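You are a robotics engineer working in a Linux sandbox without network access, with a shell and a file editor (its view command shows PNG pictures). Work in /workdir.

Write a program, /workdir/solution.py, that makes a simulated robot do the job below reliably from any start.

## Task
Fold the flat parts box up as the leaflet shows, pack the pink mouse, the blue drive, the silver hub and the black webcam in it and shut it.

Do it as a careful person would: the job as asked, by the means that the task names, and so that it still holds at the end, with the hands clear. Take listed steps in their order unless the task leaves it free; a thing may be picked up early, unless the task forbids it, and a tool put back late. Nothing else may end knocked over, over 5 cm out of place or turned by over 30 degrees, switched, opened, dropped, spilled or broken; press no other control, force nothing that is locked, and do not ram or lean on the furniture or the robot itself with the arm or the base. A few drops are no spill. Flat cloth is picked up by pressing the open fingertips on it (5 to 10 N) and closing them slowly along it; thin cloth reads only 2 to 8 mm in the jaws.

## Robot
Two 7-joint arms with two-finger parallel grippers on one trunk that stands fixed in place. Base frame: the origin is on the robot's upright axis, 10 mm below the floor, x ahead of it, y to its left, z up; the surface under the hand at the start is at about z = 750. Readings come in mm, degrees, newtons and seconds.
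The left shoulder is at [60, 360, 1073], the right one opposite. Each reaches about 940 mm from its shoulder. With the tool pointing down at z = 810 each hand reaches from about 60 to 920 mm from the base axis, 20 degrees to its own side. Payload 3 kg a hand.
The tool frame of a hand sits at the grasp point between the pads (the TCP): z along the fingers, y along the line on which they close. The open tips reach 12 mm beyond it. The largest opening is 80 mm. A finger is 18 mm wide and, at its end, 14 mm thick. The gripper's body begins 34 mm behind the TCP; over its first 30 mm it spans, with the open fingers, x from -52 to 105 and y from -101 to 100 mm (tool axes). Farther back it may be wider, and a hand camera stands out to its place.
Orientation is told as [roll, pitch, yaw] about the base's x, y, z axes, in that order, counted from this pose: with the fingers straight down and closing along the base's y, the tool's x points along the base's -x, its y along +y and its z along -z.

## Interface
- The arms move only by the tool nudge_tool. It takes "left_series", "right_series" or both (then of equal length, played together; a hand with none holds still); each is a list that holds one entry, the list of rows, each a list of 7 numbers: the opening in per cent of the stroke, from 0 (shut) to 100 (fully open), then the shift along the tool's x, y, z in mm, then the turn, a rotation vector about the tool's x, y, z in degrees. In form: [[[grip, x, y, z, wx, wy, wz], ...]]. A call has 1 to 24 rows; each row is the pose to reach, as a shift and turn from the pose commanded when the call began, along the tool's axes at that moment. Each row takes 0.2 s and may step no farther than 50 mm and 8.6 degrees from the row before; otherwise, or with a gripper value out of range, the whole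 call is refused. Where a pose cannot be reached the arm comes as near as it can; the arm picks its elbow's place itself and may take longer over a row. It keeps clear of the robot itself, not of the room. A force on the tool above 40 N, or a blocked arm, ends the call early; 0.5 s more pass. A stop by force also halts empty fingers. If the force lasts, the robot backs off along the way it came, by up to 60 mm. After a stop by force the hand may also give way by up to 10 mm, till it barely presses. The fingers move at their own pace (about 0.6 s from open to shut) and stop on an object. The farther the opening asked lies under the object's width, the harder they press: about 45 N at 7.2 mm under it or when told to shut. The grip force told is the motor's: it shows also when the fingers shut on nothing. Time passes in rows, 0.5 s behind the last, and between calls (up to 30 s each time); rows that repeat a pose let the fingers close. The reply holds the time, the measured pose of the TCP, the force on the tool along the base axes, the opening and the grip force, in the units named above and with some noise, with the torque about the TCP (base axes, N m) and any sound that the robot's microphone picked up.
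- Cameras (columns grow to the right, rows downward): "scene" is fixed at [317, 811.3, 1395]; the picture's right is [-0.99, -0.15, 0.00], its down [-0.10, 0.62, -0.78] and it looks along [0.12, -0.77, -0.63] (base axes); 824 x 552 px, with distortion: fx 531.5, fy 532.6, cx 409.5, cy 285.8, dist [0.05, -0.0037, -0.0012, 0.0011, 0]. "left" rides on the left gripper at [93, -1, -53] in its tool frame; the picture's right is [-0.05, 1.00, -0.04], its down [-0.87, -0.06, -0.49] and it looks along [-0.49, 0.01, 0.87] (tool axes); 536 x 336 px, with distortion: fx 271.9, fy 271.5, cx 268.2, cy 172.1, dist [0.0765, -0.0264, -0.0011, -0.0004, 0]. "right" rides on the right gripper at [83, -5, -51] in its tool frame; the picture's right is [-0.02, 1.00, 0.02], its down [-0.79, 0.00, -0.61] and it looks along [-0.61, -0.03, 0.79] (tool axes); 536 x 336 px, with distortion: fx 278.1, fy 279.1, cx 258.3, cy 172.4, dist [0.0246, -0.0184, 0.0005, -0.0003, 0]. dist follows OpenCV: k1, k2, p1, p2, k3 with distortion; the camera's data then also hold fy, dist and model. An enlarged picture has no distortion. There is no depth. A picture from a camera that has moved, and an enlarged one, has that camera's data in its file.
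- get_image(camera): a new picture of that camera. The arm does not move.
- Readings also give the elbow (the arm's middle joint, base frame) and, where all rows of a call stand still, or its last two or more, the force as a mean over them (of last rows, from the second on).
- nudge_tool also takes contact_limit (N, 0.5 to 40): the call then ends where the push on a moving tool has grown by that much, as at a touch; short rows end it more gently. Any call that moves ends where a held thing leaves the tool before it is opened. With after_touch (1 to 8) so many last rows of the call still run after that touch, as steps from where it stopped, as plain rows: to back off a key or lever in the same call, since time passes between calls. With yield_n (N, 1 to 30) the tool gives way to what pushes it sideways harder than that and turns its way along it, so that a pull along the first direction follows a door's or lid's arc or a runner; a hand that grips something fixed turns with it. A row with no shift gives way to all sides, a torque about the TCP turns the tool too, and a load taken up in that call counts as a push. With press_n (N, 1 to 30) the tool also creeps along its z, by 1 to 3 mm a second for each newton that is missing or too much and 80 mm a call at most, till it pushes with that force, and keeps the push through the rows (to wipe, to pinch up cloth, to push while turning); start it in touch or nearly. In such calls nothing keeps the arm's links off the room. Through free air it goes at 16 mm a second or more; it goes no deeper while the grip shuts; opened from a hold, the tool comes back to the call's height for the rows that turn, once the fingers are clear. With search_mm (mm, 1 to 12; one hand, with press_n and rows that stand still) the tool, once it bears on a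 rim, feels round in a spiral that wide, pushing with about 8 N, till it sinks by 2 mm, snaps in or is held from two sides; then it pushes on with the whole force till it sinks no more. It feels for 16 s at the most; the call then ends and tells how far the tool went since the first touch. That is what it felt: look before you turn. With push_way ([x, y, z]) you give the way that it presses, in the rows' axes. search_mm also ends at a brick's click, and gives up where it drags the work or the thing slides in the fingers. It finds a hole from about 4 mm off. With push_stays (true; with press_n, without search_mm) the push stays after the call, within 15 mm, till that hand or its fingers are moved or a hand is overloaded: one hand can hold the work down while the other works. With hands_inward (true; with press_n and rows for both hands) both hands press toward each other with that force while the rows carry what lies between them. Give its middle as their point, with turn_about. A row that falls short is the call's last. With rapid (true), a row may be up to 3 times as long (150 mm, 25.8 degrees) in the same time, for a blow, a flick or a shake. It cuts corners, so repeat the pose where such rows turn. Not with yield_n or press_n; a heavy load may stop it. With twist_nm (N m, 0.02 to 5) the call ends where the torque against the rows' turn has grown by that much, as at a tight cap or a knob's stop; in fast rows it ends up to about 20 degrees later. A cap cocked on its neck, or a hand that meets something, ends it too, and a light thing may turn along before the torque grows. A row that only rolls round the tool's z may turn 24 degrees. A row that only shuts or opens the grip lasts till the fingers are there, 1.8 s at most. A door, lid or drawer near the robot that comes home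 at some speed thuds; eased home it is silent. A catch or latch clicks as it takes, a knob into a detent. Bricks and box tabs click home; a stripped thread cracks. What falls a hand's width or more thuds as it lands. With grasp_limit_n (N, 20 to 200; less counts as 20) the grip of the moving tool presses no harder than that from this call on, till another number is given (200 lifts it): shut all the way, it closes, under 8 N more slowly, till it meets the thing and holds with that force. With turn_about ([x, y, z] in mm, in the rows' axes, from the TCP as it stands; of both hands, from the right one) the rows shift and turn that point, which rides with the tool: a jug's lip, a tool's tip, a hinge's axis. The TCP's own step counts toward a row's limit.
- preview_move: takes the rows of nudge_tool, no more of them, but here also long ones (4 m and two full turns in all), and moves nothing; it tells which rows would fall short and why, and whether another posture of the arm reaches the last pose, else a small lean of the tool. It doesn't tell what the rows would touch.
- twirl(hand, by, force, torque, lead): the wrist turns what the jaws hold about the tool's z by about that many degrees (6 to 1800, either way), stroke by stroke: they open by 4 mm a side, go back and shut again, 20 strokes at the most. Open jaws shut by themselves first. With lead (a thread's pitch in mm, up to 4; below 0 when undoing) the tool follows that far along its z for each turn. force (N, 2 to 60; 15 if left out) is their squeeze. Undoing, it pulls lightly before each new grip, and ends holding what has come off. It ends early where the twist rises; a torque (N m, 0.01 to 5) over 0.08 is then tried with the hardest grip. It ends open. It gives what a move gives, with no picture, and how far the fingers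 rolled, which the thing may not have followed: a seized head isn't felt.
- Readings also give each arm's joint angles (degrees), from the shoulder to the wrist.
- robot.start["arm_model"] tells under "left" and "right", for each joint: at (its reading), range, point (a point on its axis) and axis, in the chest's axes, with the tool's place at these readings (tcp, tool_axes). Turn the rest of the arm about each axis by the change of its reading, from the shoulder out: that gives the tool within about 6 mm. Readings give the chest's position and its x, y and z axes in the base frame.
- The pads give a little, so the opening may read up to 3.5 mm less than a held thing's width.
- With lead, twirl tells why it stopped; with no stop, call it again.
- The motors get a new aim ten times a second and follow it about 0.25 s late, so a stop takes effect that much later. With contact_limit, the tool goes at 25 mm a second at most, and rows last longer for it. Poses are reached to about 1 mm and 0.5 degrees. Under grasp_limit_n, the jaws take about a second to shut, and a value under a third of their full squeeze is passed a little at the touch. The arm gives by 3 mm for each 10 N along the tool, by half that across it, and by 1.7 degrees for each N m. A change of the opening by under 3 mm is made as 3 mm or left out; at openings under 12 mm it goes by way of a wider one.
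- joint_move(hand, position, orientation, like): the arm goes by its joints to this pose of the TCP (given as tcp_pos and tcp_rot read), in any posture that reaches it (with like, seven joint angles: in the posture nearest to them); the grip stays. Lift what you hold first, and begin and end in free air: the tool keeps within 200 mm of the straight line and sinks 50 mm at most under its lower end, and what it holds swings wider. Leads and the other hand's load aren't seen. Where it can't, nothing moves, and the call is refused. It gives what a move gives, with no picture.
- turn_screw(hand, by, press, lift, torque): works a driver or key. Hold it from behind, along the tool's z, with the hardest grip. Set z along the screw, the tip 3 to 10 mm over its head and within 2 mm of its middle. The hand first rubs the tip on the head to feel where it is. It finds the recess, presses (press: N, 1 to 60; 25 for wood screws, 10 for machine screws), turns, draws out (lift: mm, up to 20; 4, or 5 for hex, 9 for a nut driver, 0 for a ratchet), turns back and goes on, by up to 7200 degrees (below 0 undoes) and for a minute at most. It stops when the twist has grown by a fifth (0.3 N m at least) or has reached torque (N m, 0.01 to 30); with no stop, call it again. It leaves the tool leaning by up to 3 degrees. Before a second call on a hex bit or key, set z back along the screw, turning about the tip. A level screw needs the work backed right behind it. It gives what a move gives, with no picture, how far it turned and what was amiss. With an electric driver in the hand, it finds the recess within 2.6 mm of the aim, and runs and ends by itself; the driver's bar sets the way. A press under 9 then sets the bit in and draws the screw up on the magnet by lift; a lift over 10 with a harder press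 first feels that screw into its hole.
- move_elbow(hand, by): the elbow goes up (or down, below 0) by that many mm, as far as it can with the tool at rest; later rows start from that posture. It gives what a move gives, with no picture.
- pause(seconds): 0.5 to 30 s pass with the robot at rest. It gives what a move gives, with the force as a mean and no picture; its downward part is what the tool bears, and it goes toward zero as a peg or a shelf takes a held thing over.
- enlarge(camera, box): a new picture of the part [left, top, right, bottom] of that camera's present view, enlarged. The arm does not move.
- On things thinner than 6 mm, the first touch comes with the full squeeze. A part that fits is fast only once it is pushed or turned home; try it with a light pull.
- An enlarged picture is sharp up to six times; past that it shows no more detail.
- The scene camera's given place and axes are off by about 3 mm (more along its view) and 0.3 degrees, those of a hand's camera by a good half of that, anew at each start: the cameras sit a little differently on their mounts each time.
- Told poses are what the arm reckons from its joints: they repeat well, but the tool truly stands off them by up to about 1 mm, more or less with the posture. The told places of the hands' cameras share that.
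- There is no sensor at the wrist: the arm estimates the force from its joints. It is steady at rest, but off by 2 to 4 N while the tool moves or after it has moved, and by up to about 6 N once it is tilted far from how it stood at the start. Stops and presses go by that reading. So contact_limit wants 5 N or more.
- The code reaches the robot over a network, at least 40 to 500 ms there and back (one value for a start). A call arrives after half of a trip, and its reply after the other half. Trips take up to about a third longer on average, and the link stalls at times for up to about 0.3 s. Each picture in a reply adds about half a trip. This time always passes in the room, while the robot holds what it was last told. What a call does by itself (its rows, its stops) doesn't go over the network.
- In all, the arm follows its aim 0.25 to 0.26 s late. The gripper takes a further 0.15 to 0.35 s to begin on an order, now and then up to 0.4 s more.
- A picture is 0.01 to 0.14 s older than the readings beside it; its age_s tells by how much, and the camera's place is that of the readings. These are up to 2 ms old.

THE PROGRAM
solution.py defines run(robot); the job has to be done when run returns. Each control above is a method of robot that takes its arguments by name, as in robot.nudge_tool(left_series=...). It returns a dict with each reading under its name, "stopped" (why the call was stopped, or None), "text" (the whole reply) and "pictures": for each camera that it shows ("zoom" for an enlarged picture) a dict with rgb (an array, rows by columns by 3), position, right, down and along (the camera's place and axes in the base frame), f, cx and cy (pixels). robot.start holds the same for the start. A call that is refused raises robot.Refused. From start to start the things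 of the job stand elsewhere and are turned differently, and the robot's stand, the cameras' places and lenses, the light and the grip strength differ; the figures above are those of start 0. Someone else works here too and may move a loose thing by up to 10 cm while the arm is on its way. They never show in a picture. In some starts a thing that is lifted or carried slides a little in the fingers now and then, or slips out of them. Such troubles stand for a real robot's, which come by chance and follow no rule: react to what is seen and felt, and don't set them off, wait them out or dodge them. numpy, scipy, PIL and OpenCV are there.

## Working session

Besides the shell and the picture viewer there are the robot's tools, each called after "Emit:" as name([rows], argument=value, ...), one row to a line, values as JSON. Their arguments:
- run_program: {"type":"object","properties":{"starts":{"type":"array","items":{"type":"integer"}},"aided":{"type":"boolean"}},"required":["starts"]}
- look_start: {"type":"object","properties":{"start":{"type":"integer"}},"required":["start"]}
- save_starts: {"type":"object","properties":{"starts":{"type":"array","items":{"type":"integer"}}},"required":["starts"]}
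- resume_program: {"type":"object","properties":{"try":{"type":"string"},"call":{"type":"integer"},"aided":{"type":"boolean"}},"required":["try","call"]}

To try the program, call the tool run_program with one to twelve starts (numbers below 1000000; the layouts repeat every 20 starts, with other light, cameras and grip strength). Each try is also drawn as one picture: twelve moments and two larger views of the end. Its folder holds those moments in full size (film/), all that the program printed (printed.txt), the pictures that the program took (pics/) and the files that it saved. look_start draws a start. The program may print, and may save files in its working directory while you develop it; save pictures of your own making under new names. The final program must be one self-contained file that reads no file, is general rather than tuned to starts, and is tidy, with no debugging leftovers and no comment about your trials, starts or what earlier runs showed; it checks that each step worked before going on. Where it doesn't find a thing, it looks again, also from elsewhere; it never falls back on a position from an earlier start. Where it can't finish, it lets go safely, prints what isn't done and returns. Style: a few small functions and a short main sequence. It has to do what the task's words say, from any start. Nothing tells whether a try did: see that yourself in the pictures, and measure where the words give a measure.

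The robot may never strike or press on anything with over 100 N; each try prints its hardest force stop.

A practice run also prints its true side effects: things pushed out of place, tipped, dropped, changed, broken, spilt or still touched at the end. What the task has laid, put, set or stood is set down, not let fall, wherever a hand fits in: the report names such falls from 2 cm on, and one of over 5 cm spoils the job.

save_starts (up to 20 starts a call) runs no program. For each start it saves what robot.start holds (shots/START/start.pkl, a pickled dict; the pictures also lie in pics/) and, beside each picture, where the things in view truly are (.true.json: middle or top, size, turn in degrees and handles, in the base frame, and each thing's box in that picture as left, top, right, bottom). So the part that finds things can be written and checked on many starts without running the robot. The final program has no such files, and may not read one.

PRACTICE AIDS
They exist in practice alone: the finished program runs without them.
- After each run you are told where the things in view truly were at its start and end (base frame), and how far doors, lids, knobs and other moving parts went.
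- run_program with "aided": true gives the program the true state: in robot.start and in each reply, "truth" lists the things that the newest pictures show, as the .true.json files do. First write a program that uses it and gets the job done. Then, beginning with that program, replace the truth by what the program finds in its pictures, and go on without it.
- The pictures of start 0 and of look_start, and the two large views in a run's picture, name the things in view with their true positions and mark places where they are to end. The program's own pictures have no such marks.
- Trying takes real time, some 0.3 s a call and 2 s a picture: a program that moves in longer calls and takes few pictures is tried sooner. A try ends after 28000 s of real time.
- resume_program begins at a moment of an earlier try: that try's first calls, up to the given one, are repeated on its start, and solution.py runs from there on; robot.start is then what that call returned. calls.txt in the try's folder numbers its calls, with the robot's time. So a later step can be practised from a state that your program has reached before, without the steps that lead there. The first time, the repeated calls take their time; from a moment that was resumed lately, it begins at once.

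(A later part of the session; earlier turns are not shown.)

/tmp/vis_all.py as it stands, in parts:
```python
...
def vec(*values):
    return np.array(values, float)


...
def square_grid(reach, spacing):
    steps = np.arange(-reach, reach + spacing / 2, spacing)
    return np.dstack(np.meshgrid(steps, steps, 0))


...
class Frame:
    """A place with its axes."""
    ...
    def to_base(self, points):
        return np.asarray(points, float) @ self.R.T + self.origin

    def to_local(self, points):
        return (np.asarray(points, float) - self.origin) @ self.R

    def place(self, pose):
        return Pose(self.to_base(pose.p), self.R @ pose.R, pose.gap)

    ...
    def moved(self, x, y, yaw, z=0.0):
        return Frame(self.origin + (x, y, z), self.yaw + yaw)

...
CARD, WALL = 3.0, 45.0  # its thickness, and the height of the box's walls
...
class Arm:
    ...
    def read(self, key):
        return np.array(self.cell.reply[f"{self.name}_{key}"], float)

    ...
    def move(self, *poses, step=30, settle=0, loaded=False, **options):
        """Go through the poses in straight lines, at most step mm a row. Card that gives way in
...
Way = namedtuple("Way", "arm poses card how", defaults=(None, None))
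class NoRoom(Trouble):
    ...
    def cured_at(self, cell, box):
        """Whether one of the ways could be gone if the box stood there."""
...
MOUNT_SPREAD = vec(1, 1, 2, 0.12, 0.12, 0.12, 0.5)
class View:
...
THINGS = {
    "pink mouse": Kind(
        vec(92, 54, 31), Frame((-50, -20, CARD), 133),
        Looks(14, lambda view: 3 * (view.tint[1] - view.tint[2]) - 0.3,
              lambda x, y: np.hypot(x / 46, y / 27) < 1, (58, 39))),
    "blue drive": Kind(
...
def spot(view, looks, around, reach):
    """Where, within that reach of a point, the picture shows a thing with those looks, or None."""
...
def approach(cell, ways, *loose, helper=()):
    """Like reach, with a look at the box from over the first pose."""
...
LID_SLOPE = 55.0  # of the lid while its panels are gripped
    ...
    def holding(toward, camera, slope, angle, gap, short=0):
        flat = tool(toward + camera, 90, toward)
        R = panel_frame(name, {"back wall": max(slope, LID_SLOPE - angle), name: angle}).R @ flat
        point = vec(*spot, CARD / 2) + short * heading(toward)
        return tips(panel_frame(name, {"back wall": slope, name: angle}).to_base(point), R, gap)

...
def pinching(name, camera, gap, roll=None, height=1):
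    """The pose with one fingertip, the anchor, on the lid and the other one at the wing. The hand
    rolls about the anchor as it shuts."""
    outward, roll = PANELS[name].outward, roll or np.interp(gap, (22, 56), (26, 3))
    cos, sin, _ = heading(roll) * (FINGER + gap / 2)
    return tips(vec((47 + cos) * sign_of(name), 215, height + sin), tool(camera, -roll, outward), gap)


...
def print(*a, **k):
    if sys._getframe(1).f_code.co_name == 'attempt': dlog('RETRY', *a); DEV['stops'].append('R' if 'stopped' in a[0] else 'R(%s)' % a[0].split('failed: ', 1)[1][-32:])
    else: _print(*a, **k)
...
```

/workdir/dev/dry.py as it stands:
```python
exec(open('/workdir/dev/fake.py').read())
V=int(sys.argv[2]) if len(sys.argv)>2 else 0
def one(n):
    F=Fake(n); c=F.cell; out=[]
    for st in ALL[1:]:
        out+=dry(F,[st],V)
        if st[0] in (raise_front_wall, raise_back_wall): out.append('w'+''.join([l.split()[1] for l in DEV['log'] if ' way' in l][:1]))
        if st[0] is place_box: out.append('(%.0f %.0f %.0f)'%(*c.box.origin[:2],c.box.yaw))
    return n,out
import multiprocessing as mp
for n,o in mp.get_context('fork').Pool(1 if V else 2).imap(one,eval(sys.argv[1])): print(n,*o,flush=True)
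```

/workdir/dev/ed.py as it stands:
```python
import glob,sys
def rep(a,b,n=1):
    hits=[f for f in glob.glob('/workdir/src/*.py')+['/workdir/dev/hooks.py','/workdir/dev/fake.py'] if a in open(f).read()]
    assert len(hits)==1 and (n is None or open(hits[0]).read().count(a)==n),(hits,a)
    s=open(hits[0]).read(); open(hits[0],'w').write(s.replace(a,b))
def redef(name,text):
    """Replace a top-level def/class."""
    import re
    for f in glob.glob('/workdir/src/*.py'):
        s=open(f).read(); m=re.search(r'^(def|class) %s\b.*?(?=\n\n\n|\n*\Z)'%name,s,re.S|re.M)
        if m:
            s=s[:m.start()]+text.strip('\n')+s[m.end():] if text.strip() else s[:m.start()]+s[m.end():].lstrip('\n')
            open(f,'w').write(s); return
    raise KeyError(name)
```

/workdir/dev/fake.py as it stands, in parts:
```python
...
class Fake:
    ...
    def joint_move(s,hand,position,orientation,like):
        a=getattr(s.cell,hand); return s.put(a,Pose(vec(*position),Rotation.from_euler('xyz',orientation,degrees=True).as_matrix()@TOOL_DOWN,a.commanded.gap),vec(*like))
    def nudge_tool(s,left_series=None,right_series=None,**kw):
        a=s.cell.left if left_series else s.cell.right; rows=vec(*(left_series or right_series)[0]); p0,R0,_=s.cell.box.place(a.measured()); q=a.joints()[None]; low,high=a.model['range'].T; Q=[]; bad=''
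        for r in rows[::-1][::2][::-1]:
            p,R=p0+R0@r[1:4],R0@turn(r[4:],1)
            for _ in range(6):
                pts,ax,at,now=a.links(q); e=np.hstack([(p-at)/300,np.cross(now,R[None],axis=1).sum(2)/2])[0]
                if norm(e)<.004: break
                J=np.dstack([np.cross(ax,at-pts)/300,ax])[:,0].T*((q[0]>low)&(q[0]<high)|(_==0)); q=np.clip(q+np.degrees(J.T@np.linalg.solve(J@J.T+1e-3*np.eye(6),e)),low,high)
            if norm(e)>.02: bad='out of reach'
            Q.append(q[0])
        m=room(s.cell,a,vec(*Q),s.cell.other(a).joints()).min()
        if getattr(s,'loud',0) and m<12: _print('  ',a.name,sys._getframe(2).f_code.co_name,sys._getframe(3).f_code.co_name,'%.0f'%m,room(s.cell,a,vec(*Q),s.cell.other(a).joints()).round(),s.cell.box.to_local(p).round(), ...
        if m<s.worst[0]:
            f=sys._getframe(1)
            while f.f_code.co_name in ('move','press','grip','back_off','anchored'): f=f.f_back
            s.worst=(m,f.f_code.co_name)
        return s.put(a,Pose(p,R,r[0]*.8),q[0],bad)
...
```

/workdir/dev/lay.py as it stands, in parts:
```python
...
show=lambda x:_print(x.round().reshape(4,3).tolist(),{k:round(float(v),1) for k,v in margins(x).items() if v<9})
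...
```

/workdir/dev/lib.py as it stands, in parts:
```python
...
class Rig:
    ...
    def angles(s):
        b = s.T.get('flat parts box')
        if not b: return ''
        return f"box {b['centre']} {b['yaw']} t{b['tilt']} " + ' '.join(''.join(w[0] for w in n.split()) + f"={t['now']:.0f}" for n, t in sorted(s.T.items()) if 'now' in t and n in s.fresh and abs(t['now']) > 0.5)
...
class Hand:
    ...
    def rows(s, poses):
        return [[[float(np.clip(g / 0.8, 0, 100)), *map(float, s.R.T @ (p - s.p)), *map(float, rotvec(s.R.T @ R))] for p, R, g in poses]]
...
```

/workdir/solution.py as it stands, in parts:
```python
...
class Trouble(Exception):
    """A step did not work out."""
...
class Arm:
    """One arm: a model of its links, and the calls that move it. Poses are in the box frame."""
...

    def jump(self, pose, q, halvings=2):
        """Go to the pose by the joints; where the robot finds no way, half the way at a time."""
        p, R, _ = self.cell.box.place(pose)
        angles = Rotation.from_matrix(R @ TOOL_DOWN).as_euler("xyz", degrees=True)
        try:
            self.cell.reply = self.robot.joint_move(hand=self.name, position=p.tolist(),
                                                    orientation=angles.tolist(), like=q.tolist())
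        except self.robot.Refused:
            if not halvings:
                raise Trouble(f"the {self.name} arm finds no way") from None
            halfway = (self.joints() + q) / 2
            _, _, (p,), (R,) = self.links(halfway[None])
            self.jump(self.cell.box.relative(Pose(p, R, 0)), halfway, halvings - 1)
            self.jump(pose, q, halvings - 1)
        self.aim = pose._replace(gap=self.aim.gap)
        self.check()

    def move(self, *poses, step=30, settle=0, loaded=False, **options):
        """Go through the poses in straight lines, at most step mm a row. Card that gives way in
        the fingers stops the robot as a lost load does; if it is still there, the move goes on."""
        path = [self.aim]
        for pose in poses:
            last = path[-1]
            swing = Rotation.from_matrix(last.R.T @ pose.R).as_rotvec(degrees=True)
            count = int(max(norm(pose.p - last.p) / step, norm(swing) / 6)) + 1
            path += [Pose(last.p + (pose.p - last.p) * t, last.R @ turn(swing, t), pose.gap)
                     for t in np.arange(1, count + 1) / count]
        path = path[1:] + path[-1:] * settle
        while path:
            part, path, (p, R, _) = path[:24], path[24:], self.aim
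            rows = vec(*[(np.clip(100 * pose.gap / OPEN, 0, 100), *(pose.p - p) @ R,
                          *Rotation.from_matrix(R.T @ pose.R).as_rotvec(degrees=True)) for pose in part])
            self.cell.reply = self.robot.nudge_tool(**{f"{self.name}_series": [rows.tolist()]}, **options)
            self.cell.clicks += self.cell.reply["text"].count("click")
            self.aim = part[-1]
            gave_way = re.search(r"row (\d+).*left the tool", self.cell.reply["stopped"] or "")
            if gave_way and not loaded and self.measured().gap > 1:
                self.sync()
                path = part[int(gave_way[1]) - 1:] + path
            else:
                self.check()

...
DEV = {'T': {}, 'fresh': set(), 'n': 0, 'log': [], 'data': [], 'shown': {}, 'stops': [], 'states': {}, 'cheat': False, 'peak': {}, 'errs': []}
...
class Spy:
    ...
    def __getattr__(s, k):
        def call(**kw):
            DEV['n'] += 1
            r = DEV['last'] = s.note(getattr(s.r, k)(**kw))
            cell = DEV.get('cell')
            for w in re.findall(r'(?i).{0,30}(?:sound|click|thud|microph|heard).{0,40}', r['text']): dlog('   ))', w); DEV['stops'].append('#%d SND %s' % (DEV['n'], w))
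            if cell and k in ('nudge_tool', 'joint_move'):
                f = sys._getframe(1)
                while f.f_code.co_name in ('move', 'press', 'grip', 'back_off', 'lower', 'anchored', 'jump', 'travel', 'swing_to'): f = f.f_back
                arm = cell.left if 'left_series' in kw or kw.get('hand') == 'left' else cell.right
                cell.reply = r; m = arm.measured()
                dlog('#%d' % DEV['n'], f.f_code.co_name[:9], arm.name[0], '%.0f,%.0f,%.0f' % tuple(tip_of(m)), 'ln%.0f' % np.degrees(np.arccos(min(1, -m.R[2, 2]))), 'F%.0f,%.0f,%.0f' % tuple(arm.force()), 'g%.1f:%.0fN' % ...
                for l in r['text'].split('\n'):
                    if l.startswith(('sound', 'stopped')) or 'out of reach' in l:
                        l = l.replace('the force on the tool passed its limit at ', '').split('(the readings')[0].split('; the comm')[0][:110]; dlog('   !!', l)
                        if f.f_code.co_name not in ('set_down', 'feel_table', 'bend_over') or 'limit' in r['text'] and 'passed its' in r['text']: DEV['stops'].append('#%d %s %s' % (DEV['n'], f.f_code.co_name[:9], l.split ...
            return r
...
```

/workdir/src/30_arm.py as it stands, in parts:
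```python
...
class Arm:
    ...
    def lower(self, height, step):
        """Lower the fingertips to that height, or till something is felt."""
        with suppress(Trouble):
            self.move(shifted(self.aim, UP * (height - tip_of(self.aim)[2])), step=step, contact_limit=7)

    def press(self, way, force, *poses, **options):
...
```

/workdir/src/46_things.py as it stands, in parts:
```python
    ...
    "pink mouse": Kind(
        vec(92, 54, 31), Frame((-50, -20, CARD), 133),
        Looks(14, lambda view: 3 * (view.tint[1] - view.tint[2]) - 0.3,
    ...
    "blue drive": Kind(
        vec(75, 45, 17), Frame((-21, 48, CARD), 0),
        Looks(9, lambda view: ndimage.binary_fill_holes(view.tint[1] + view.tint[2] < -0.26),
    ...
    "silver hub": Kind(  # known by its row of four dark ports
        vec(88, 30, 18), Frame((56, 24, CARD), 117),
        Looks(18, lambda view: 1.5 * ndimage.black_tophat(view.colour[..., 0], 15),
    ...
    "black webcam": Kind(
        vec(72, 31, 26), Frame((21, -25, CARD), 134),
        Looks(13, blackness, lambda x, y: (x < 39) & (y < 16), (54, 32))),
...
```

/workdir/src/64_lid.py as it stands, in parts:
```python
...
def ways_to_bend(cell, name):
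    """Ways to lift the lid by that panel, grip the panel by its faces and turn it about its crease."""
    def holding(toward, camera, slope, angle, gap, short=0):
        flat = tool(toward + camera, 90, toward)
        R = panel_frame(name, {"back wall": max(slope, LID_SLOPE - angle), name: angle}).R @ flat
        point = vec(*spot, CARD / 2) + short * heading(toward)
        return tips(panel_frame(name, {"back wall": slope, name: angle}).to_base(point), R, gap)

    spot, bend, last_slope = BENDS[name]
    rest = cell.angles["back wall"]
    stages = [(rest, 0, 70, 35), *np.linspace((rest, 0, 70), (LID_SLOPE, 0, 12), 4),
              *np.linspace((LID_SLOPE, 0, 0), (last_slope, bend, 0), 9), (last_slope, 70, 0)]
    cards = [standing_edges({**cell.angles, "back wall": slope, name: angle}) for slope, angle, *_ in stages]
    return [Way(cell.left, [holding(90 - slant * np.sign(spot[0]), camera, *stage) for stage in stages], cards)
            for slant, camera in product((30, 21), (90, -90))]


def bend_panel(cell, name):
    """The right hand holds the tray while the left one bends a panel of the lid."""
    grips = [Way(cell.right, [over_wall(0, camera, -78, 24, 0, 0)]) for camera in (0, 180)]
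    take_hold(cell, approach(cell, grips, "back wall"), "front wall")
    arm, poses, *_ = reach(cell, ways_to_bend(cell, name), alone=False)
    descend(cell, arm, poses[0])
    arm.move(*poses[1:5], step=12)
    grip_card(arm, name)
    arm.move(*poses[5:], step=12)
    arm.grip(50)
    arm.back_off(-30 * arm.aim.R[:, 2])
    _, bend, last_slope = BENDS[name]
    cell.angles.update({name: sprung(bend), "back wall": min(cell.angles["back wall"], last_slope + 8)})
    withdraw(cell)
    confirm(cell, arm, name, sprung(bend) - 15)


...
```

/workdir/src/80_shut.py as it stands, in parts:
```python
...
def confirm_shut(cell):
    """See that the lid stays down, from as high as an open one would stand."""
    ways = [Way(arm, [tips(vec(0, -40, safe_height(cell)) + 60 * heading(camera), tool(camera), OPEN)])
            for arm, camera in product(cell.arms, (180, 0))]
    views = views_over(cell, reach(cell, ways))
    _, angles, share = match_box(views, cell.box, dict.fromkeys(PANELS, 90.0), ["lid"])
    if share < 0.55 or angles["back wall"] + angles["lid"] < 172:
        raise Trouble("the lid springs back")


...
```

```bash
cd /workdir && export OMP_NUM_THREADS=1 && grep -h -A12 "===== pack bw" runs/127_*/log.txt | grep grip_thin | cut -c1-70 | head -12; sed '/^def opt/,$d' dev/lay.py > /tmp/l2.py; cat >> /tmp/l2.py <<'E'
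for x in ([-50,-22,131,-22,48,0,55,26,113,19,-23,136],[-50,-22,131,-22,48,0,55,26,113,19,-22,135],[-50,-22,131,-22,48,0,55,26,113,20,-24,133],[-50,-22,131,-22,48,0,55,26,113,20,-24,128],[-50,-22,131,-22,48,0,55,26,113,18,-20,133]): show(vec(*x))
E
python3 /tmp/l2.py
```

```text
#629 grip_thin r 176,-342,4 ln0 F-0,-0,-1 g30.7:22N  
#631 grip_thin r 21,-25,66 ln0 F-1,1,-2 g30.7:23N  
#620 grip_thin r 24,-444,4 ln0 F2,-1,2 g29.3:25N  
#622 grip_thin r 21,-26,66 ln0 F1,-1,-1 g29.3:25N  
#625 grip_thin r -82,-447,4 ln0 F0,-2,2 g30.1:23N  
#627 grip_thin r 21,-26,66 ln0 F1,0,-0 g30.1:24N  
#646 grip_thin r -54,-331,4 ln0 F2,-0,2 g30.4:24N  
#648 grip_thin r -44,-291,66 ln0 F-0,-1,1 g0.0:17N  
#620 grip_thin r 66,-153,4 ln0 F1,2,-3 g29.1:25N  
#622 grip_thin r 21,-25,66 ln0 F2,-0,-1 g29.1:24N  
#650 grip_thin r 5,-189,4 ln0 F-2,-1,-2 g29.3:21N  
#652 grip_thin r 21,-25,66 ln0 F-2,0,-3 g29.3:21N  
[[-50.0, -20.0, 133.0], [-21.0, 48.0, 0.0], [56.0, 24.0, 117.0], [21.0, -25.0, 134.0]] {'wing0': 1.1, 'flap0': 5.8, 'fw0': 3.1, 'back1': 5.0, 't10': 4.0, 'f10': 4.7, 'wing2': -0.4, 'back2': 4.3, 'fw2': 1.9, 't21': 1.6, 'f21': 7.8, 'flap3': 2.8, 't30': 3.8, 'f30': -1.5, 'f32': -0.1}
[[-50.0, -22.0, 131.0], [-22.0, 48.0, 0.0], [55.0, 26.0, 113.0], [19.0, -23.0, 136.0]] {'wing0': 1.9, 'flap0': 3.1, 'fw0': 2.0, 'back1': 5.0, 't10': 4.8, 'f10': 4.9, 'wing2': 3.1, 'back2': 1.9, 'fw2': 2.3, 't21': 4.1, 'f21': 4.1, 'flap3': 5.4, 't30': 3.7, 'f30': -2.0, 't31': 8.4, 'f32': -0.8}
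[[-50.0, -22.0, 131.0], [-22.0, 48.0, 0.0], [55.0, 26.0, 113.0], [19.0, -22.0, 135.0]] {'wing0': 1.9, 'flap0': 3.1, 'fw0': 2.0, 'back1': 5.0, 't10': 4.8, 'f10': 4.9, 'wing2': 3.1, 'back2': 1.9, 'fw2': 2.3, 't21': 4.1, 'f21': 4.1, 'flap3': 6.1, 't30': 4.4, 'f30': -2.6, 't31': 7.1, 'f32': -1.3}
[[-50.0, -22.0, 131.0], [-22.0, 48.0, 0.0], [55.0, 26.0, 113.0], [20.0, -24.0, 133.0]] {'wing0': 1.9, 'flap0': 3.1, 'fw0': 2.0, 'back1': 5.0, 't10': 4.8, 'f10': 4.9, 'wing2': 3.1, 'back2': 1.9, 'fw2': 2.3, 't21': 4.1, 'f21': 4.1, 'flap3': 3.6, 't30': 5.6, 'f30': -2.0, 't31': 8.6, 'f32': -1.6}
[[-50.0, -22.0, 131.0], [-22.0, 48.0, 0.0], [55.0, 26.0, 113.0], [20.0, -24.0, 128.0]] {'wing0': 1.9, 'flap0': 3.1, 'fw0': 2.0, 'back1': 5.0, 't10': 4.8, 'f10': 4.9, 'wing2': 3.1, 'back2': 1.9, 'fw2': 2.3, 't21': 4.1, 'f21': 4.1, 'flap3': 2.5, 't30': 8.5, 'f30': -3.4, 't31': 7.5, 'f32': -1.8}
[[-50.0, -22.0, 131.0], [-22.0, 48.0, 0.0], [55.0, 26.0, 113.0], [18.0, -20.0, 133.0]] {'wing0': 1.9, 'flap0': 3.1, 'fw0': 2.0, 'back1': 5.0, 't10': 4.8, 'f10': 4.9, 'wing2': 3.1, 'back2': 1.9, 'fw2': 2.3, 't21': 4.1, 'f21': 4.1, 'flap3': 7.6, 't30': 6.1, 'f30': -3.8, 't31': 4.6, 'f32': -1.3}
```

```bash
cd /workdir && python3 - <<'E'
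exec(open('dev/ed.py').read())
rep("Frame((-50, -20, CARD), 133)","Frame((-50, -22, CARD), 131)")
rep("Frame((-21, 48, CARD), 0)","Frame((-22, 48, CARD), 0)")
rep("Frame((56, 24, CARD), 117)","Frame((55, 25, CARD), 113)")
rep("Frame((21, -25, CARD), 134)","Frame((19, -23, CARD), 136)")
rep('angles["lid"] < 172','angles["lid"] < 175')
E
cat > dev/lint.py <<'E'
import ast,glob,re,collections
s=''.join(open(f).read() for f in sorted(glob.glob('/workdir/src/*.py'))); t=ast.parse(s)
loads=collections.Counter([n.id for n in ast.walk(t) if isinstance(n,ast.Name) and isinstance(n.ctx,ast.Load)]+[n.attr for n in ast.walk(t) if isinstance(n,ast.Attribute) and isinstance(n.ctx,ast.Load)])
for n in ast.walk(t):
    if isinstance(n,(ast.FunctionDef,ast.ClassDef)) and not loads[n.name] and not n.name.startswith('__'): print('unused def',n.name)
    if isinstance(n,(ast.Import,ast.ImportFrom)):
        for a in n.names:
            if not loads[(a.asname or a.name)]: print('unused import',a.name)
    if isinstance(n,ast.Attribute) and isinstance(n.ctx,ast.Store) and not loads[n.attr]: print('unused attr',n.attr)
    if isinstance(n,ast.Name) and isinstance(n.ctx,ast.Store) and not loads[n.id] and n.id!='_': print('unused name',n.id)
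    if isinstance(n,ast.FunctionDef):
        L={m.id for m in ast.walk(n) if isinstance(m,ast.Name) and isinstance(m.ctx,ast.Load)}
        S={m.id for m in ast.walk(n) if isinstance(m,ast.Name) and isinstance(m.ctx,ast.Store)}|{a.arg for a in n.args.args}
        if S-L-{'_','self'}: print('unused local',n.name,S-L-{'_','self'})
        if n.end_lineno-n.lineno>24: print('long',n.name,n.end_lineno-n.lineno+1)
for i,l in enumerate(s.split('\n'),1):
    if len(l)>110: print(i,len(l),l)
print(len(s.split('\n')),'lines',sum(len(l)>100 for l in s.split('\n')),'over 100')
E
python3 dev/lint.py
```

```text
long work_places 26
unused def run
818 114         return np.concatenate([*mounts / MOUNT_SPREAD, *[miss(blank, cell.box.moved(*x[:3])) for miss in misses]])
1215 112         return not lack or all(lack.cured_at(cell, place.moved(x, y, 0)) for x, y in product((5, -5), repeat=2))
1423 111     return [Way(cell.left, [holding(90 - slant * np.sign(spot[0]), camera, *stage) for stage in stages], cards)
1464 119     arm, _, _, camera = approach(cell, [Way(cell.left, [pinching(name, camera, gap) for gap in (68, 22)], card, camera)
1523 113     own = cell.box.to_local(cell.things[name].to_base(square_grid(0.5, 0.25) * THINGS[name].size)).reshape(-1, 3)
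1747 lines 66 over 100
```

```bash
cd /workdir && python3 - <<'E'
exec(open('dev/ed.py').read())
rep('''        return np.concatenate([*mounts / MOUNT_SPREAD, *[miss(blank, cell.box.moved(*x[:3])) for miss in misses]])
''','''        frame = cell.box.moved(*x[:3])
        return np.concatenate([*mounts / MOUNT_SPREAD, *[miss(blank, frame) for miss in misses]])
''')
rep('''        return not lack or all(lack.cured_at(cell, place.moved(x, y, 0)) for x, y in product((5, -5), repeat=2))
''','''        nearby = [place.moved(x, y, 0) for x, y in product((5, -5), repeat=2)]
        return not lack or all(lack.cured_at(cell, box) for box in nearby)
''')
rep('''    rest = cell.angles["back wall"]
    stages = [(rest, 0, 70, 35), *np.linspace((rest, 0, 70), (LID_SLOPE, 0, 12), 4),
              *np.linspace((LID_SLOPE, 0, 0), (last_slope, bend, 0), 9), (last_slope, 70, 0)]
''','''    rest, bent = cell.angles["back wall"], cell.angles[name]
    stages = [(rest, bent, 70, 35), *np.linspace((rest, bent, 70), (LID_SLOPE, bent, 12), 4),
              *np.linspace((LID_SLOPE, bent, 0), (last_slope, bend, 0), 9), (last_slope, 70, 0)]
''')
rep('''    return [Way(cell.left, [holding(90 - slant * np.sign(spot[0]), camera, *stage) for stage in stages], cards)
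            for slant, camera in product((30, 21), (90, -90))]
''','''    return [Way(cell.left, [holding(toward, camera, *stage) for stage in stages], cards)
            for toward, camera in product(90 - vec(30, 21) * np.sign(spot[0]), (90, -90))]
''')
rep('''    arm.move(*poses[5:], step=12)
''','''    with suppress(Trouble):
        arm.move(*poses[5:], step=12)
''')
rep('''    arm, _, _, camera = approach(cell, [Way(cell.left, [pinching(name, camera, gap) for gap in (68, 22)], card, camera)
                                        for camera in (90, -90)], name)
''','''    ways = [Way(cell.left, [pinching(name, camera, gap) for gap in (68, 22)], card, camera)
            for camera in (90, -90)]
    arm, _, _, camera = approach(cell, ways, name)
''')
rep('''    own = cell.box.to_local(cell.things[name].to_base(square_grid(0.5, 0.25) * THINGS[name].size)).reshape(-1, 3)
''','''    footprint = square_grid(0.5, 0.25).reshape(-1, 3) * THINGS[name].size
    own = cell.box.to_local(cell.things[name].to_base(footprint))
''')
E
grep -n "^@" runs/127_start166/summary.txt | cut -c1-60 | sed -n 11,20p; cat dev/st
```

```text
11:@291 raise_front_ fw=22 rs=90 e3,1 
12:@319 roll_front_w fw=89 iw=98 rfe=90 wt=82 e2 #358 SND he
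13:@365 press_front_ iw=90 wt=90 e2 
14:@376 place_box l e1 
15:@392 raise_back_w bw=28 e2,2 
16:@411 bend_panel rw rw=41 e1,4 
17:@442 bend_panel lw lw=41 e1,3 
18:@473 bend_panel f bw=8 f=56 e1,5 
19:@504 fold_wing rw rw=95 e4lw+10,3lw+10 
20:@534 fold_wing lw lw=94 e2,4 
#!/usr/bin/env python3
"""st run start call: the saved state as a literal"""
import sys,pickle,json
r,s,n=sys.argv[1:4]; d=pickle.load(open(f'/workdir/runs/{int(r):03d}_start{s}/data.pkl','rb'))[1][int(n)]
print(repr(json.loads(json.dumps(d))))
```

```bash
cd /workdir && dev/rs 127 166 411 'ALL[15:]' && cat >> solution.py <<'E'
_move = Arm.move
FIRED = {}
def move(self, *poses, **k):
    f = sys._getframe(1); who = f.f_code.co_name
    if who == 'press': who = sys._getframe(2).f_code.co_name
    key = who, DEV['step']; FIRED[key] = FIRED.get(key, 0) + 1
    if who == 'bend_panel' and FIRED[key] == 2 and 'lw' not in DEV['step']:
        _move(self, *poses[:5], **k); raise Trouble('injected')
    if key == ('anchored', 'fold_wing rw') and FIRED[key] == 8 or who == 'tuck_flap' and FIRED[key] == 16: raise Trouble('injected')
    _move(self, *poses, **k)
Arm.move = move
E
```

```text
(no output)
```

Emit:
resume_program(try="127_start166", call=411, aided=true)

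```text
start 166: the program ran to its end; ended at 1712 s after 448 calls; force stops 0; side effects: none; picture: runs/128_start166/film.png
truly, at the start (base frame, mm): flat parts box middle [587.0, 218.0, 747.0], turned -11.0 degrees; pink mouse middle [399.0, -247.0, 760.0], turned 4.0 degrees; flat parts box inside top [587.0, 220.0, 749.0], turned -11.0 degrees; blue drive middle [555.0, -117.0, 754.0], turned -115.0 degrees; silver hub middle [470.0, -36.0, 755.0], turned -119.0 degrees; black webcam middle [652.0, -151.0, 759.0], turned -47.0 degrees; flat parts box back wall middle [608.0, 320.0, 747.0], turned to -0.0 degrees (shut 90.0, open 0.0); flat parts box left back ear middle [486.0, 344.0, 747.0], turned to 0.0 degrees (shut 90.0, open 0.0); flat parts box lid middle [627.0, 417.0, 747.0], turned to 0.0 degrees (shut 90.0, open 0.0); flat parts box left side middle [465.0, 242.0, 747.0], turned to 0.0 degrees (shut 90.0, open 0.0); flat parts box left lid wing middle [516.0, 443.0, 747.0], turned to 0.0 degrees (shut 90.0, open 0.0); flat parts box right back ear middle [729.0, 295.0, 747.0], turned to 0.0 degrees (shut 90.0, open 0.0); flat parts box right side middle [709.0, 193.0, 747.0], turned to 0.0 degrees (shut 90.0, open 0.0); flat parts box right lid wing middle [740.0, 398.0, 747.0], turned to 0.0 degrees (shut 90.0, open 0.0); flat parts box front wall middle [567.0, 116.0, 747.0], turned to -0.0 degrees (shut 90.0, open 0.0); flat parts box lid flap middle [646.0, 510.0, 747.0], turned to 0.0 degrees (shut 90.0, open 0.0)
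truly, at the end (base frame, mm): flat parts box inside top [519.0, 148.0, 749.0], turned -10.0 degrees; flat parts box left back ear middle [458.0, 237.0, 770.0], turned to 89.4 degrees (shut 90.0, open 0.0); flat parts box back wall middle [533.0, 228.0, 770.0], turned to 87.4 degrees (shut 90.0, open 0.0); flat parts box left lid wing middle [425.0, 168.0, 772.0], turned to 94.0 degrees (shut 90.0, open 0.0); flat parts box left side middle [419.0, 164.0, 770.0], turned to 90.2 degrees (shut 90.0, open 0.0); flat parts box lid middle [520.0, 154.0, 789.0], turned to 95.1 degrees (shut 90.0, open 0.0)
truly, parts that move: flat parts box back wall turns from 90 (shut) to 0 (open) degrees: -0 at the start, -1.4 to 90.6 on the way, 87.4 at the end; flat parts box left back ear turns from 90 (shut) to 0 (open) degrees: 0 at the start, -73.5 to 151.3 on the way, 89.4 at the end; flat parts box lid turns from 90 (shut) to 0 (open) degrees: 0 at the start, -2.2 to 95.1 on the way, 95.1 at the end; flat parts box left side turns from 90 (shut) to 0 (open) degrees: 0 at the start, 0 to 160.9 on the way, 90.2 at the end; flat parts box left lid wing turns from 90 (shut) to 0 (open) degrees: 0 at the start, 0 to 170 on the way, 94 at the end; flat parts box right back ear turns from 90 (shut) to 0 (open) degrees: 0 at the start, -78.7 to 170.6 on the way, 89.4 at the end; flat parts box right side turns from 90 (shut) to 0 (open) degrees: 0 at the start, 0 to 162.2 on the way, 90.3 at the end; flat parts box right lid wing turns from 90 (shut) to 0 (open) degrees: 0 at the start, 0 to 169.5 on the way, 92.8 at the end
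@415 bend_panel rw rw=41 e2,3,1,3 R(the right wing springs back) 
@519 bend_panel f bw=8 f=56 e1,2,1,1 R(the flap springs back) 
@594 fold_wing rw rw=95 e1,3,2 R(injected) 
@762 shut bw=87 f=84 l=95 e1,2,shut87+92/1.00 R(injected) 
@859 end
```

```bash
cd /workdir && export OMP_NUM_THREADS=1 && python3 - <<'E'
exec(open('dev/ed.py').read())
rep('''    def jump(self, pose, q, halvings=2):
''','''    def call(self, control, **arguments):
        """Call one of the robot's controls and keep its reply."""
        try:
            self.cell.reply = control(**arguments)
        except self.robot.Refused as refusal:
            raise Trouble(f"the {self.name} arm refuses: {refusal}") from None
        self.cell.clicks += self.cell.reply["text"].count("click")

    def jump(self, pose, q, halvings=2):
''')
rep('''            self.cell.reply = self.robot.joint_move(hand=self.name, position=p.tolist(),
                                                    orientation=angles.tolist(), like=q.tolist())
        except self.robot.Refused:
            if not halvings:
                raise Trouble(f"the {self.name} arm finds no way") from None
''','''            self.call(self.robot.joint_move, hand=self.name, position=p.tolist(),
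                      orientation=angles.tolist(), like=q.tolist())
        except Trouble:
            if not halvings:
                raise
''')
rep('''            self.cell.reply = self.robot.nudge_tool(**{f"{self.name}_series": [rows.tolist()]}, **options)
            self.cell.clicks += self.cell.reply["text"].count("click")
''','''            self.call(self.robot.nudge_tool, **{f"{self.name}_series": [rows.tolist()]}, **options)
''')
rep("in ('move', 'press', 'grip', 'back_off', 'lower',","in ('call', 'move', 'press', 'grip', 'back_off', 'lower',")
rep("in ('move','press','grip',","in ('call','move','press','grip',")
E
python3 dev/lint.py; python3 dev/dry.py "[0,1,2,3,4,5,6,7,8,9,10,11,12,13,14,15,16,17,18,19]"; cat src/*.py > solution.py; cp -r src old/src_129; head -5 solution.py; tail -15 solution.py
```

```text
long work_places 26
unused def run
1759 lines 60 over 100
0 (466 222 -5) w0 (486 214 -17) w0
1 (532 152 -3) w0 (532 144 -13) w0
2 (558 125 -5) rfw/raise_f-11 w0 (550 109 -9) w0
3 (528 151 -2) w0 (532 151 -12) w0
4 (638 220 -12) w4 (618 136 2) w0
5 (526 205 -3) w0 (534 141 -13) w0
6 (529 217 -1) w0 (537 153 -11) w0
7 (485 196 4) w0 (465 260 -4) w0
8 (513 160 -2) w0 (505 184 -10) w0
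9 (456 242 9) w0 (436 306 -5) w0
10 (515 221 1) w0 (535 149 -11) w0
11 (531 210 -2) w0 (511 150 -8) w0
12 (441 311 13) w0 (409 363 -1) w0
13 (528 193 -2) w0 (516 153 -8) w0
14 (460 200 4) w0 (440 304 -4) w0
15 (556 213 -2) w0 (548 137 -6) w0
16 (522 203 -0) rfw/raise_f-16 w0 (510 135 -4) w0
17 (528 148 -3) w0 (532 148 -13) w0
18 (463 301 13) w0 (443 241 -11) w0
19 (519 253 -1) w0 (515 173 -3) w0
"""Fold the flat parts box, pack the four things in it and shut it.

Lengths are in mm and angles in degrees. The box frame has its origin on the table under the
middle of the box's floor, y toward the lid and z up.
"""
            if not remaining:
                raise
            if (step, *arguments) in FOLDING:
                clear_way(cell, trouble)


def run(robot):
    cell = Cell(robot)
    for done, step in enumerate(STEPS):
        try:
            attempt(cell, *step)
        except Trouble:
            print("Not done:", "; ".join(described(*left) for left in STEPS[done:]))
            return
    print("The box is folded, packed and shut.")
```

Emit:
run_program(starts=[188,190,191,193,195,196,197,199,186,192,198,184])

```text
start 188: the program ran to its end; ended at 1352 s after 700 calls; force stops 0; side effects: none; picture: runs/129_start188/film.png
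truly, at the start (base frame, mm): flat parts box middle [523.0, 68.0, 740.0], turned -2.0 degrees; pink mouse middle [435.0, -171.0, 755.0], turned -10.0 degrees; flat parts box inside top [523.0, 70.0, 741.0], turned -2.0 degrees; blue drive middle [351.0, -318.0, 747.0], turned -82.0 degrees; silver hub middle [607.0, -319.0, 747.0], turned 142.0 degrees; black webcam middle [309.0, -136.0, 752.0], turned -48.0 degrees; flat parts box back wall middle [527.0, 172.0, 740.0], turned to -0.0 degrees (shut 90.0, open 0.0); flat parts box right back ear middle [650.0, 167.0, 740.0], turned to 0.0 degrees (shut 90.0, open 0.0); flat parts box right side middle [647.0, 63.0, 740.0], turned to 0.0 degrees (shut 90.0, open 0.0); box leaflet middle [819.0, 75.0, 871.0], turned -94.0 degrees; flat parts box lid middle [530.0, 271.0, 740.0], turned to 0.0 degrees (shut 90.0, open 0.0); flat parts box front wall middle [519.0, -36.0, 740.0], turned to -0.0 degrees (shut 90.0, open 0.0); flat parts box right lid wing middle [644.0, 270.0, 740.0], turned to 0.0 degrees (shut 90.0, open 0.0); flat parts box left back ear middle [403.0, 176.0, 740.0], turned to 0.0 degrees (shut 90.0, open 0.0); flat parts box left side middle [399.0, 72.0, 740.0], turned to 0.0 degrees (shut 90.0, open 0.0); flat parts box right front ear middle [643.0, -43.0, 740.0], turned to -0.0 degrees (shut 90.0, open 0.0)
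truly, at the end (base frame, mm): flat parts box inside top [514.0, 162.0, 741.0], turned -9.0 degrees; flat parts box left back ear middle [451.0, 249.0, 762.0], turned to 89.4 degrees (shut 90.0, open 0.0); flat parts box back wall middle [527.0, 242.0, 763.0], turned to 87.4 degrees (shut 90.0, open 0.0); flat parts box left lid wing middle [420.0, 180.0, 764.0], turned to 95.4 degrees (shut 90.0, open 0.0); flat parts box left side middle [414.0, 176.0, 763.0], turned to 90.1 degrees (shut 90.0, open 0.0); flat parts box lid middle [515.0, 167.0, 782.0], turned to 95.1 degrees (shut 90.0, open 0.0)
truly, parts that move: flat parts box back wall turns from 90 (shut) to 0 (open) degrees: -0 at the start, -1.5 to 90.6 on the way, 87.4 at the end; flat parts box right back ear turns from 90 (shut) to 0 (open) degrees: 0 at the start, -76.8 to 169.7 on the way, 89.4 at the end; flat parts box right side turns from 90 (shut) to 0 (open) degrees: 0 at the start, 0 to 161.8 on the way, 90.2 at the end; flat parts box lid turns from 90 (shut) to 0 (open) degrees: 0 at the start, -2.4 to 95.1 on the way, 95.1 at the end; flat parts box front wall turns from 90 (shut) to 0 (open) degrees: -0 at the start, -0.2 to 90.6 on the way, 89.4 at the end; flat parts box right lid wing turns from 90 (shut) to 0 (open) degrees: 0 at the start, 0 to 171.9 on the way, 94.9 at the end; flat parts box left back ear turns from 90 (shut) to 0 (open) degrees: 0 at the start, -69.5 to 148.8 on the way, 89.4 at the end; flat parts box left side turns from 90 (shut) to 0 (open) degrees: 0 at the start, 0 to 159.6 on the way, 90.1 at the end
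The box is folded, packed and shut.

start 190: the program ran to its end; ended at 1268 s after 695 calls; force stops 0; side effects: none; picture: runs/129_start190/film.png
truly, at the start (base frame, mm): flat parts box middle [521.0, 248.0, 749.0], turned 30.0 degrees; pink mouse middle [505.0, -234.0, 763.0], turned -170.0 degrees; flat parts box inside top [520.0, 249.0, 751.0], turned 30.0 degrees; blue drive middle [659.0, -190.0, 756.0], turned -14.0 degrees; silver hub middle [554.0, -19.0, 757.0], turned 27.0 degrees; black webcam middle [678.0, 35.0, 762.0], turned -118.0 degrees; flat parts box right side middle [628.0, 311.0, 749.0], turned to 0.0 degrees (shut 90.0, open 0.0); flat parts box right back ear middle [575.0, 400.0, 749.0], turned to 0.0 degrees (shut 90.0, open 0.0); flat parts box back wall middle [468.0, 338.0, 749.0], turned to -0.0 degrees (shut 90.0, open 0.0); flat parts box right front ear middle [682.0, 219.0, 749.0], turned to -0.0 degrees (shut 90.0, open 0.0); flat parts box right lid wing middle [515.0, 483.0, 749.0], turned to 0.0 degrees (shut 90.0, open 0.0); flat parts box front wall middle [574.0, 158.0, 749.0], turned to -0.0 degrees (shut 90.0, open 0.0); flat parts box lid middle [418.0, 423.0, 749.0], turned to -0.0 degrees (shut 90.0, open 0.0); flat parts box wall top middle [587.0, 136.0, 749.0], turned to -0.0 degrees (shut 90.0, open 0.0); flat parts box inner wall middle [600.0, 114.0, 749.0], turned to 0.0 degrees (shut 90.0, open 0.0); flat parts box left side middle [414.0, 185.0, 749.0], turned to 0.0 degrees (shut 90.0, open 0.0)
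truly, at the end (base frame, mm): flat parts box middle [528.0, 141.0, 749.0], turned -13.0 degrees; flat parts box inside top [528.0, 143.0, 751.0], turned -13.0 degrees; flat parts box left back ear middle [472.0, 235.0, 771.0], turned to 89.4 degrees (shut 90.0, open 0.0); flat parts box back wall middle [547.0, 222.0, 772.0], turned to 87.4 degrees (shut 90.0, open 0.0); flat parts box left lid wing middle [435.0, 167.0, 773.0], turned to 92.1 degrees (shut 90.0, open 0.0); flat parts box left side middle [429.0, 164.0, 772.0], turned to 90.4 degrees (shut 90.0, open 0.0)
truly, parts that move: flat parts box right side turns from 90 (shut) to 0 (open) degrees: 0 at the start, 0 to 162 on the way, 90.5 at the end; flat parts box right back ear turns from 90 (shut) to 0 (open) degrees: 0 at the start, -77.7 to 171.4 on the way, 89.4 at the end; flat parts box back wall turns from 90 (shut) to 0 (open) degrees: -0 at the start, -1.5 to 90.6 on the way, 87.4 at the end; flat parts box right front ear turns from 90 (shut) to 0 (open) degrees: -0 at the start, -76.9 to 151.5 on the way, 89.6 at the end; flat parts box right lid wing turns from 90 (shut) to 0 (open) degrees: 0 at the start, 0 to 166.3 on the way, 92.4 at the end; flat parts box front wall turns from 90 (shut) to 0 (open) degrees: -0 at the start, -0 to 90.8 on the way, 89.4 at the end; flat parts box lid turns from 90 (shut) to 0 (open) degrees: -0 at the start, -2.5 to 95.1 on the way, 95.1 at the end; flat parts box wall top turns from 90 (shut) to 0 (open) degrees: -0 at the start, -0 to 98.1 on the way, 85.2 at the end
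The box is folded, packed and shut.

start 191: the program ran to its end; ended at 1360 s after 711 calls; force stops 0; side effects: none; picture: runs/129_start191/film.png
truly, at the start (base frame, mm): flat parts box middle [573.0, 190.0, 733.0], turned 10.0 degrees; pink mouse middle [528.0, -129.0, 747.0], turned -86.0 degrees; flat parts box inside top [573.0, 192.0, 735.0], turned 10.0 degrees; blue drive middle [747.0, -191.0, 740.0], turned -134.0 degrees; silver hub middle [471.0, -184.0, 741.0], turned 165.0 degrees; black webcam middle [502.0, -36.0, 744.0], turned -43.0 degrees; flat parts box back wall middle [555.0, 293.0, 733.0], turned to -0.0 degrees (shut 90.0, open 0.0); flat parts box right back ear middle [677.0, 313.0, 733.0], turned to 0.0 degrees (shut 90.0, open 0.0); flat parts box lid middle [538.0, 390.0, 733.0], turned to 0.0 degrees (shut 90.0, open 0.0); flat parts box right lid wing middle [650.0, 413.0, 733.0], turned to 0.0 degrees (shut 90.0, open 0.0); flat parts box right side middle [695.0, 211.0, 733.0], turned to 0.0 degrees (shut 90.0, open 0.0); flat parts box lid flap middle [521.0, 483.0, 733.0], turned to 0.0 degrees (shut 90.0, open 0.0); flat parts box left back ear middle [433.0, 271.0, 733.0], turned to 0.0 degrees (shut 90.0, open 0.0); flat parts box left lid wing middle [425.0, 373.0, 733.0], turned to 0.0 degrees (shut 90.0, open 0.0); box leaflet middle [883.0, 232.0, 864.0], turned -80.0 degrees; flat parts box inner wall middle [600.0, 37.0, 733.0], turned to 0.0 degrees (shut 90.0, open 0.0)
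truly, at the end (base frame, mm): flat parts box inside top [530.0, 138.0, 735.0], turned -4.0 degrees; flat parts box back wall middle [535.0, 219.0, 756.0], turned to 87.4 degrees (shut 90.0, open 0.0)
truly, parts that move: flat parts box back wall turns from 90 (shut) to 0 (open) degrees: -0 at the start, -1.4 to 90.6 on the way, 87.4 at the end; flat parts box right back ear turns from 90 (shut) to 0 (open) degrees: 0 at the start, -77.4 to 165.8 on the way, 89.4 at the end; flat parts box lid turns from 90 (shut) to 0 (open) degrees: 0 at the start, -2.2 to 95.1 on the way, 95.1 at the end; flat parts box right lid wing turns from 90 (shut) to 0 (open) degrees: 0 at the start, 0 to 171.9 on the way, 94.5 at the end; flat parts box right side turns from 90 (shut) to 0 (open) degrees: 0 at the start, 0 to 162 on the way, 90.1 at the end; flat parts box lid flap turns from 90 (shut) to 0 (open) degrees: 0 at the start, -0.1 to 99.7 on the way, 84.5 at the end; flat parts box left back ear turns from 90 (shut) to 0 (open) degrees: 0 at the start, -70.7 to 151.3 on the way, 89.4 at the end; flat parts box left lid wing turns from 90 (shut) to 0 (open) degrees: 0 at the start, 0 to 170.2 on the way, 93.9 at the end
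put in: black webcam failed: the black webcam is not in the fingers
The box is folded, packed and shut.

start 193: the program ran to its end; ended at 1492 s after 690 calls; force stops 0; side effects: none; picture: runs/129_start193/film.png
truly, at the start (base frame, mm): flat parts box middle [526.0, 210.0, 736.0], turned 0.0 degrees; pink mouse middle [547.0, -215.0, 749.0], turned -137.0 degrees; flat parts box inside top [526.0, 211.0, 737.0], turned 0.0 degrees; blue drive middle [591.0, -71.0, 743.0], turned 83.0 degrees; silver hub middle [462.0, -30.0, 743.0], turned -172.0 degrees; black webcam middle [462.0, -137.0, 747.0], turned 110.0 degrees; flat parts box back wall middle [526.0, 314.0, 736.0], turned to -0.0 degrees (shut 90.0, open 0.0); flat parts box left side middle [402.0, 210.0, 736.0], turned to 0.0 degrees (shut 90.0, open 0.0); flat parts box left back ear middle [402.0, 314.0, 736.0], turned to 0.0 degrees (shut 90.0, open 0.0); flat parts box right side middle [650.0, 209.0, 736.0], turned to 0.0 degrees (shut 90.0, open 0.0); flat parts box right back ear middle [650.0, 313.0, 736.0], turned to 0.0 degrees (shut 90.0, open 0.0); flat parts box front wall middle [525.0, 105.0, 736.0], turned to -0.0 degrees (shut 90.0, open 0.0); flat parts box lid middle [527.0, 413.0, 736.0], turned to 0.0 degrees (shut 90.0, open 0.0); flat parts box wall top middle [525.0, 79.0, 736.0], turned to -0.0 degrees (shut 90.0, open 0.0); flat parts box left front ear middle [401.0, 103.0, 736.0], turned to -0.0 degrees (shut 90.0, open 0.0); flat parts box left lid wing middle [413.0, 416.0, 736.0], turned to 0.0 degrees (shut 90.0, open 0.0)
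truly, at the end (base frame, mm): flat parts box inside top [521.0, 150.0, 737.0], turned -10.0 degrees; flat parts box left back ear middle [460.0, 239.0, 758.0], turned to 89.4 degrees (shut 90.0, open 0.0); flat parts box back wall middle [535.0, 230.0, 758.0], turned to 87.4 degrees (shut 90.0, open 0.0); flat parts box left lid wing middle [428.0, 170.0, 760.0], turned to 96.4 degrees (shut 90.0, open 0.0); flat parts box left side middle [421.0, 166.0, 758.0], turned to 90.1 degrees (shut 90.0, open 0.0); flat parts box lid middle [522.0, 155.0, 777.0], turned to 95.1 degrees (shut 90.0, open 0.0)
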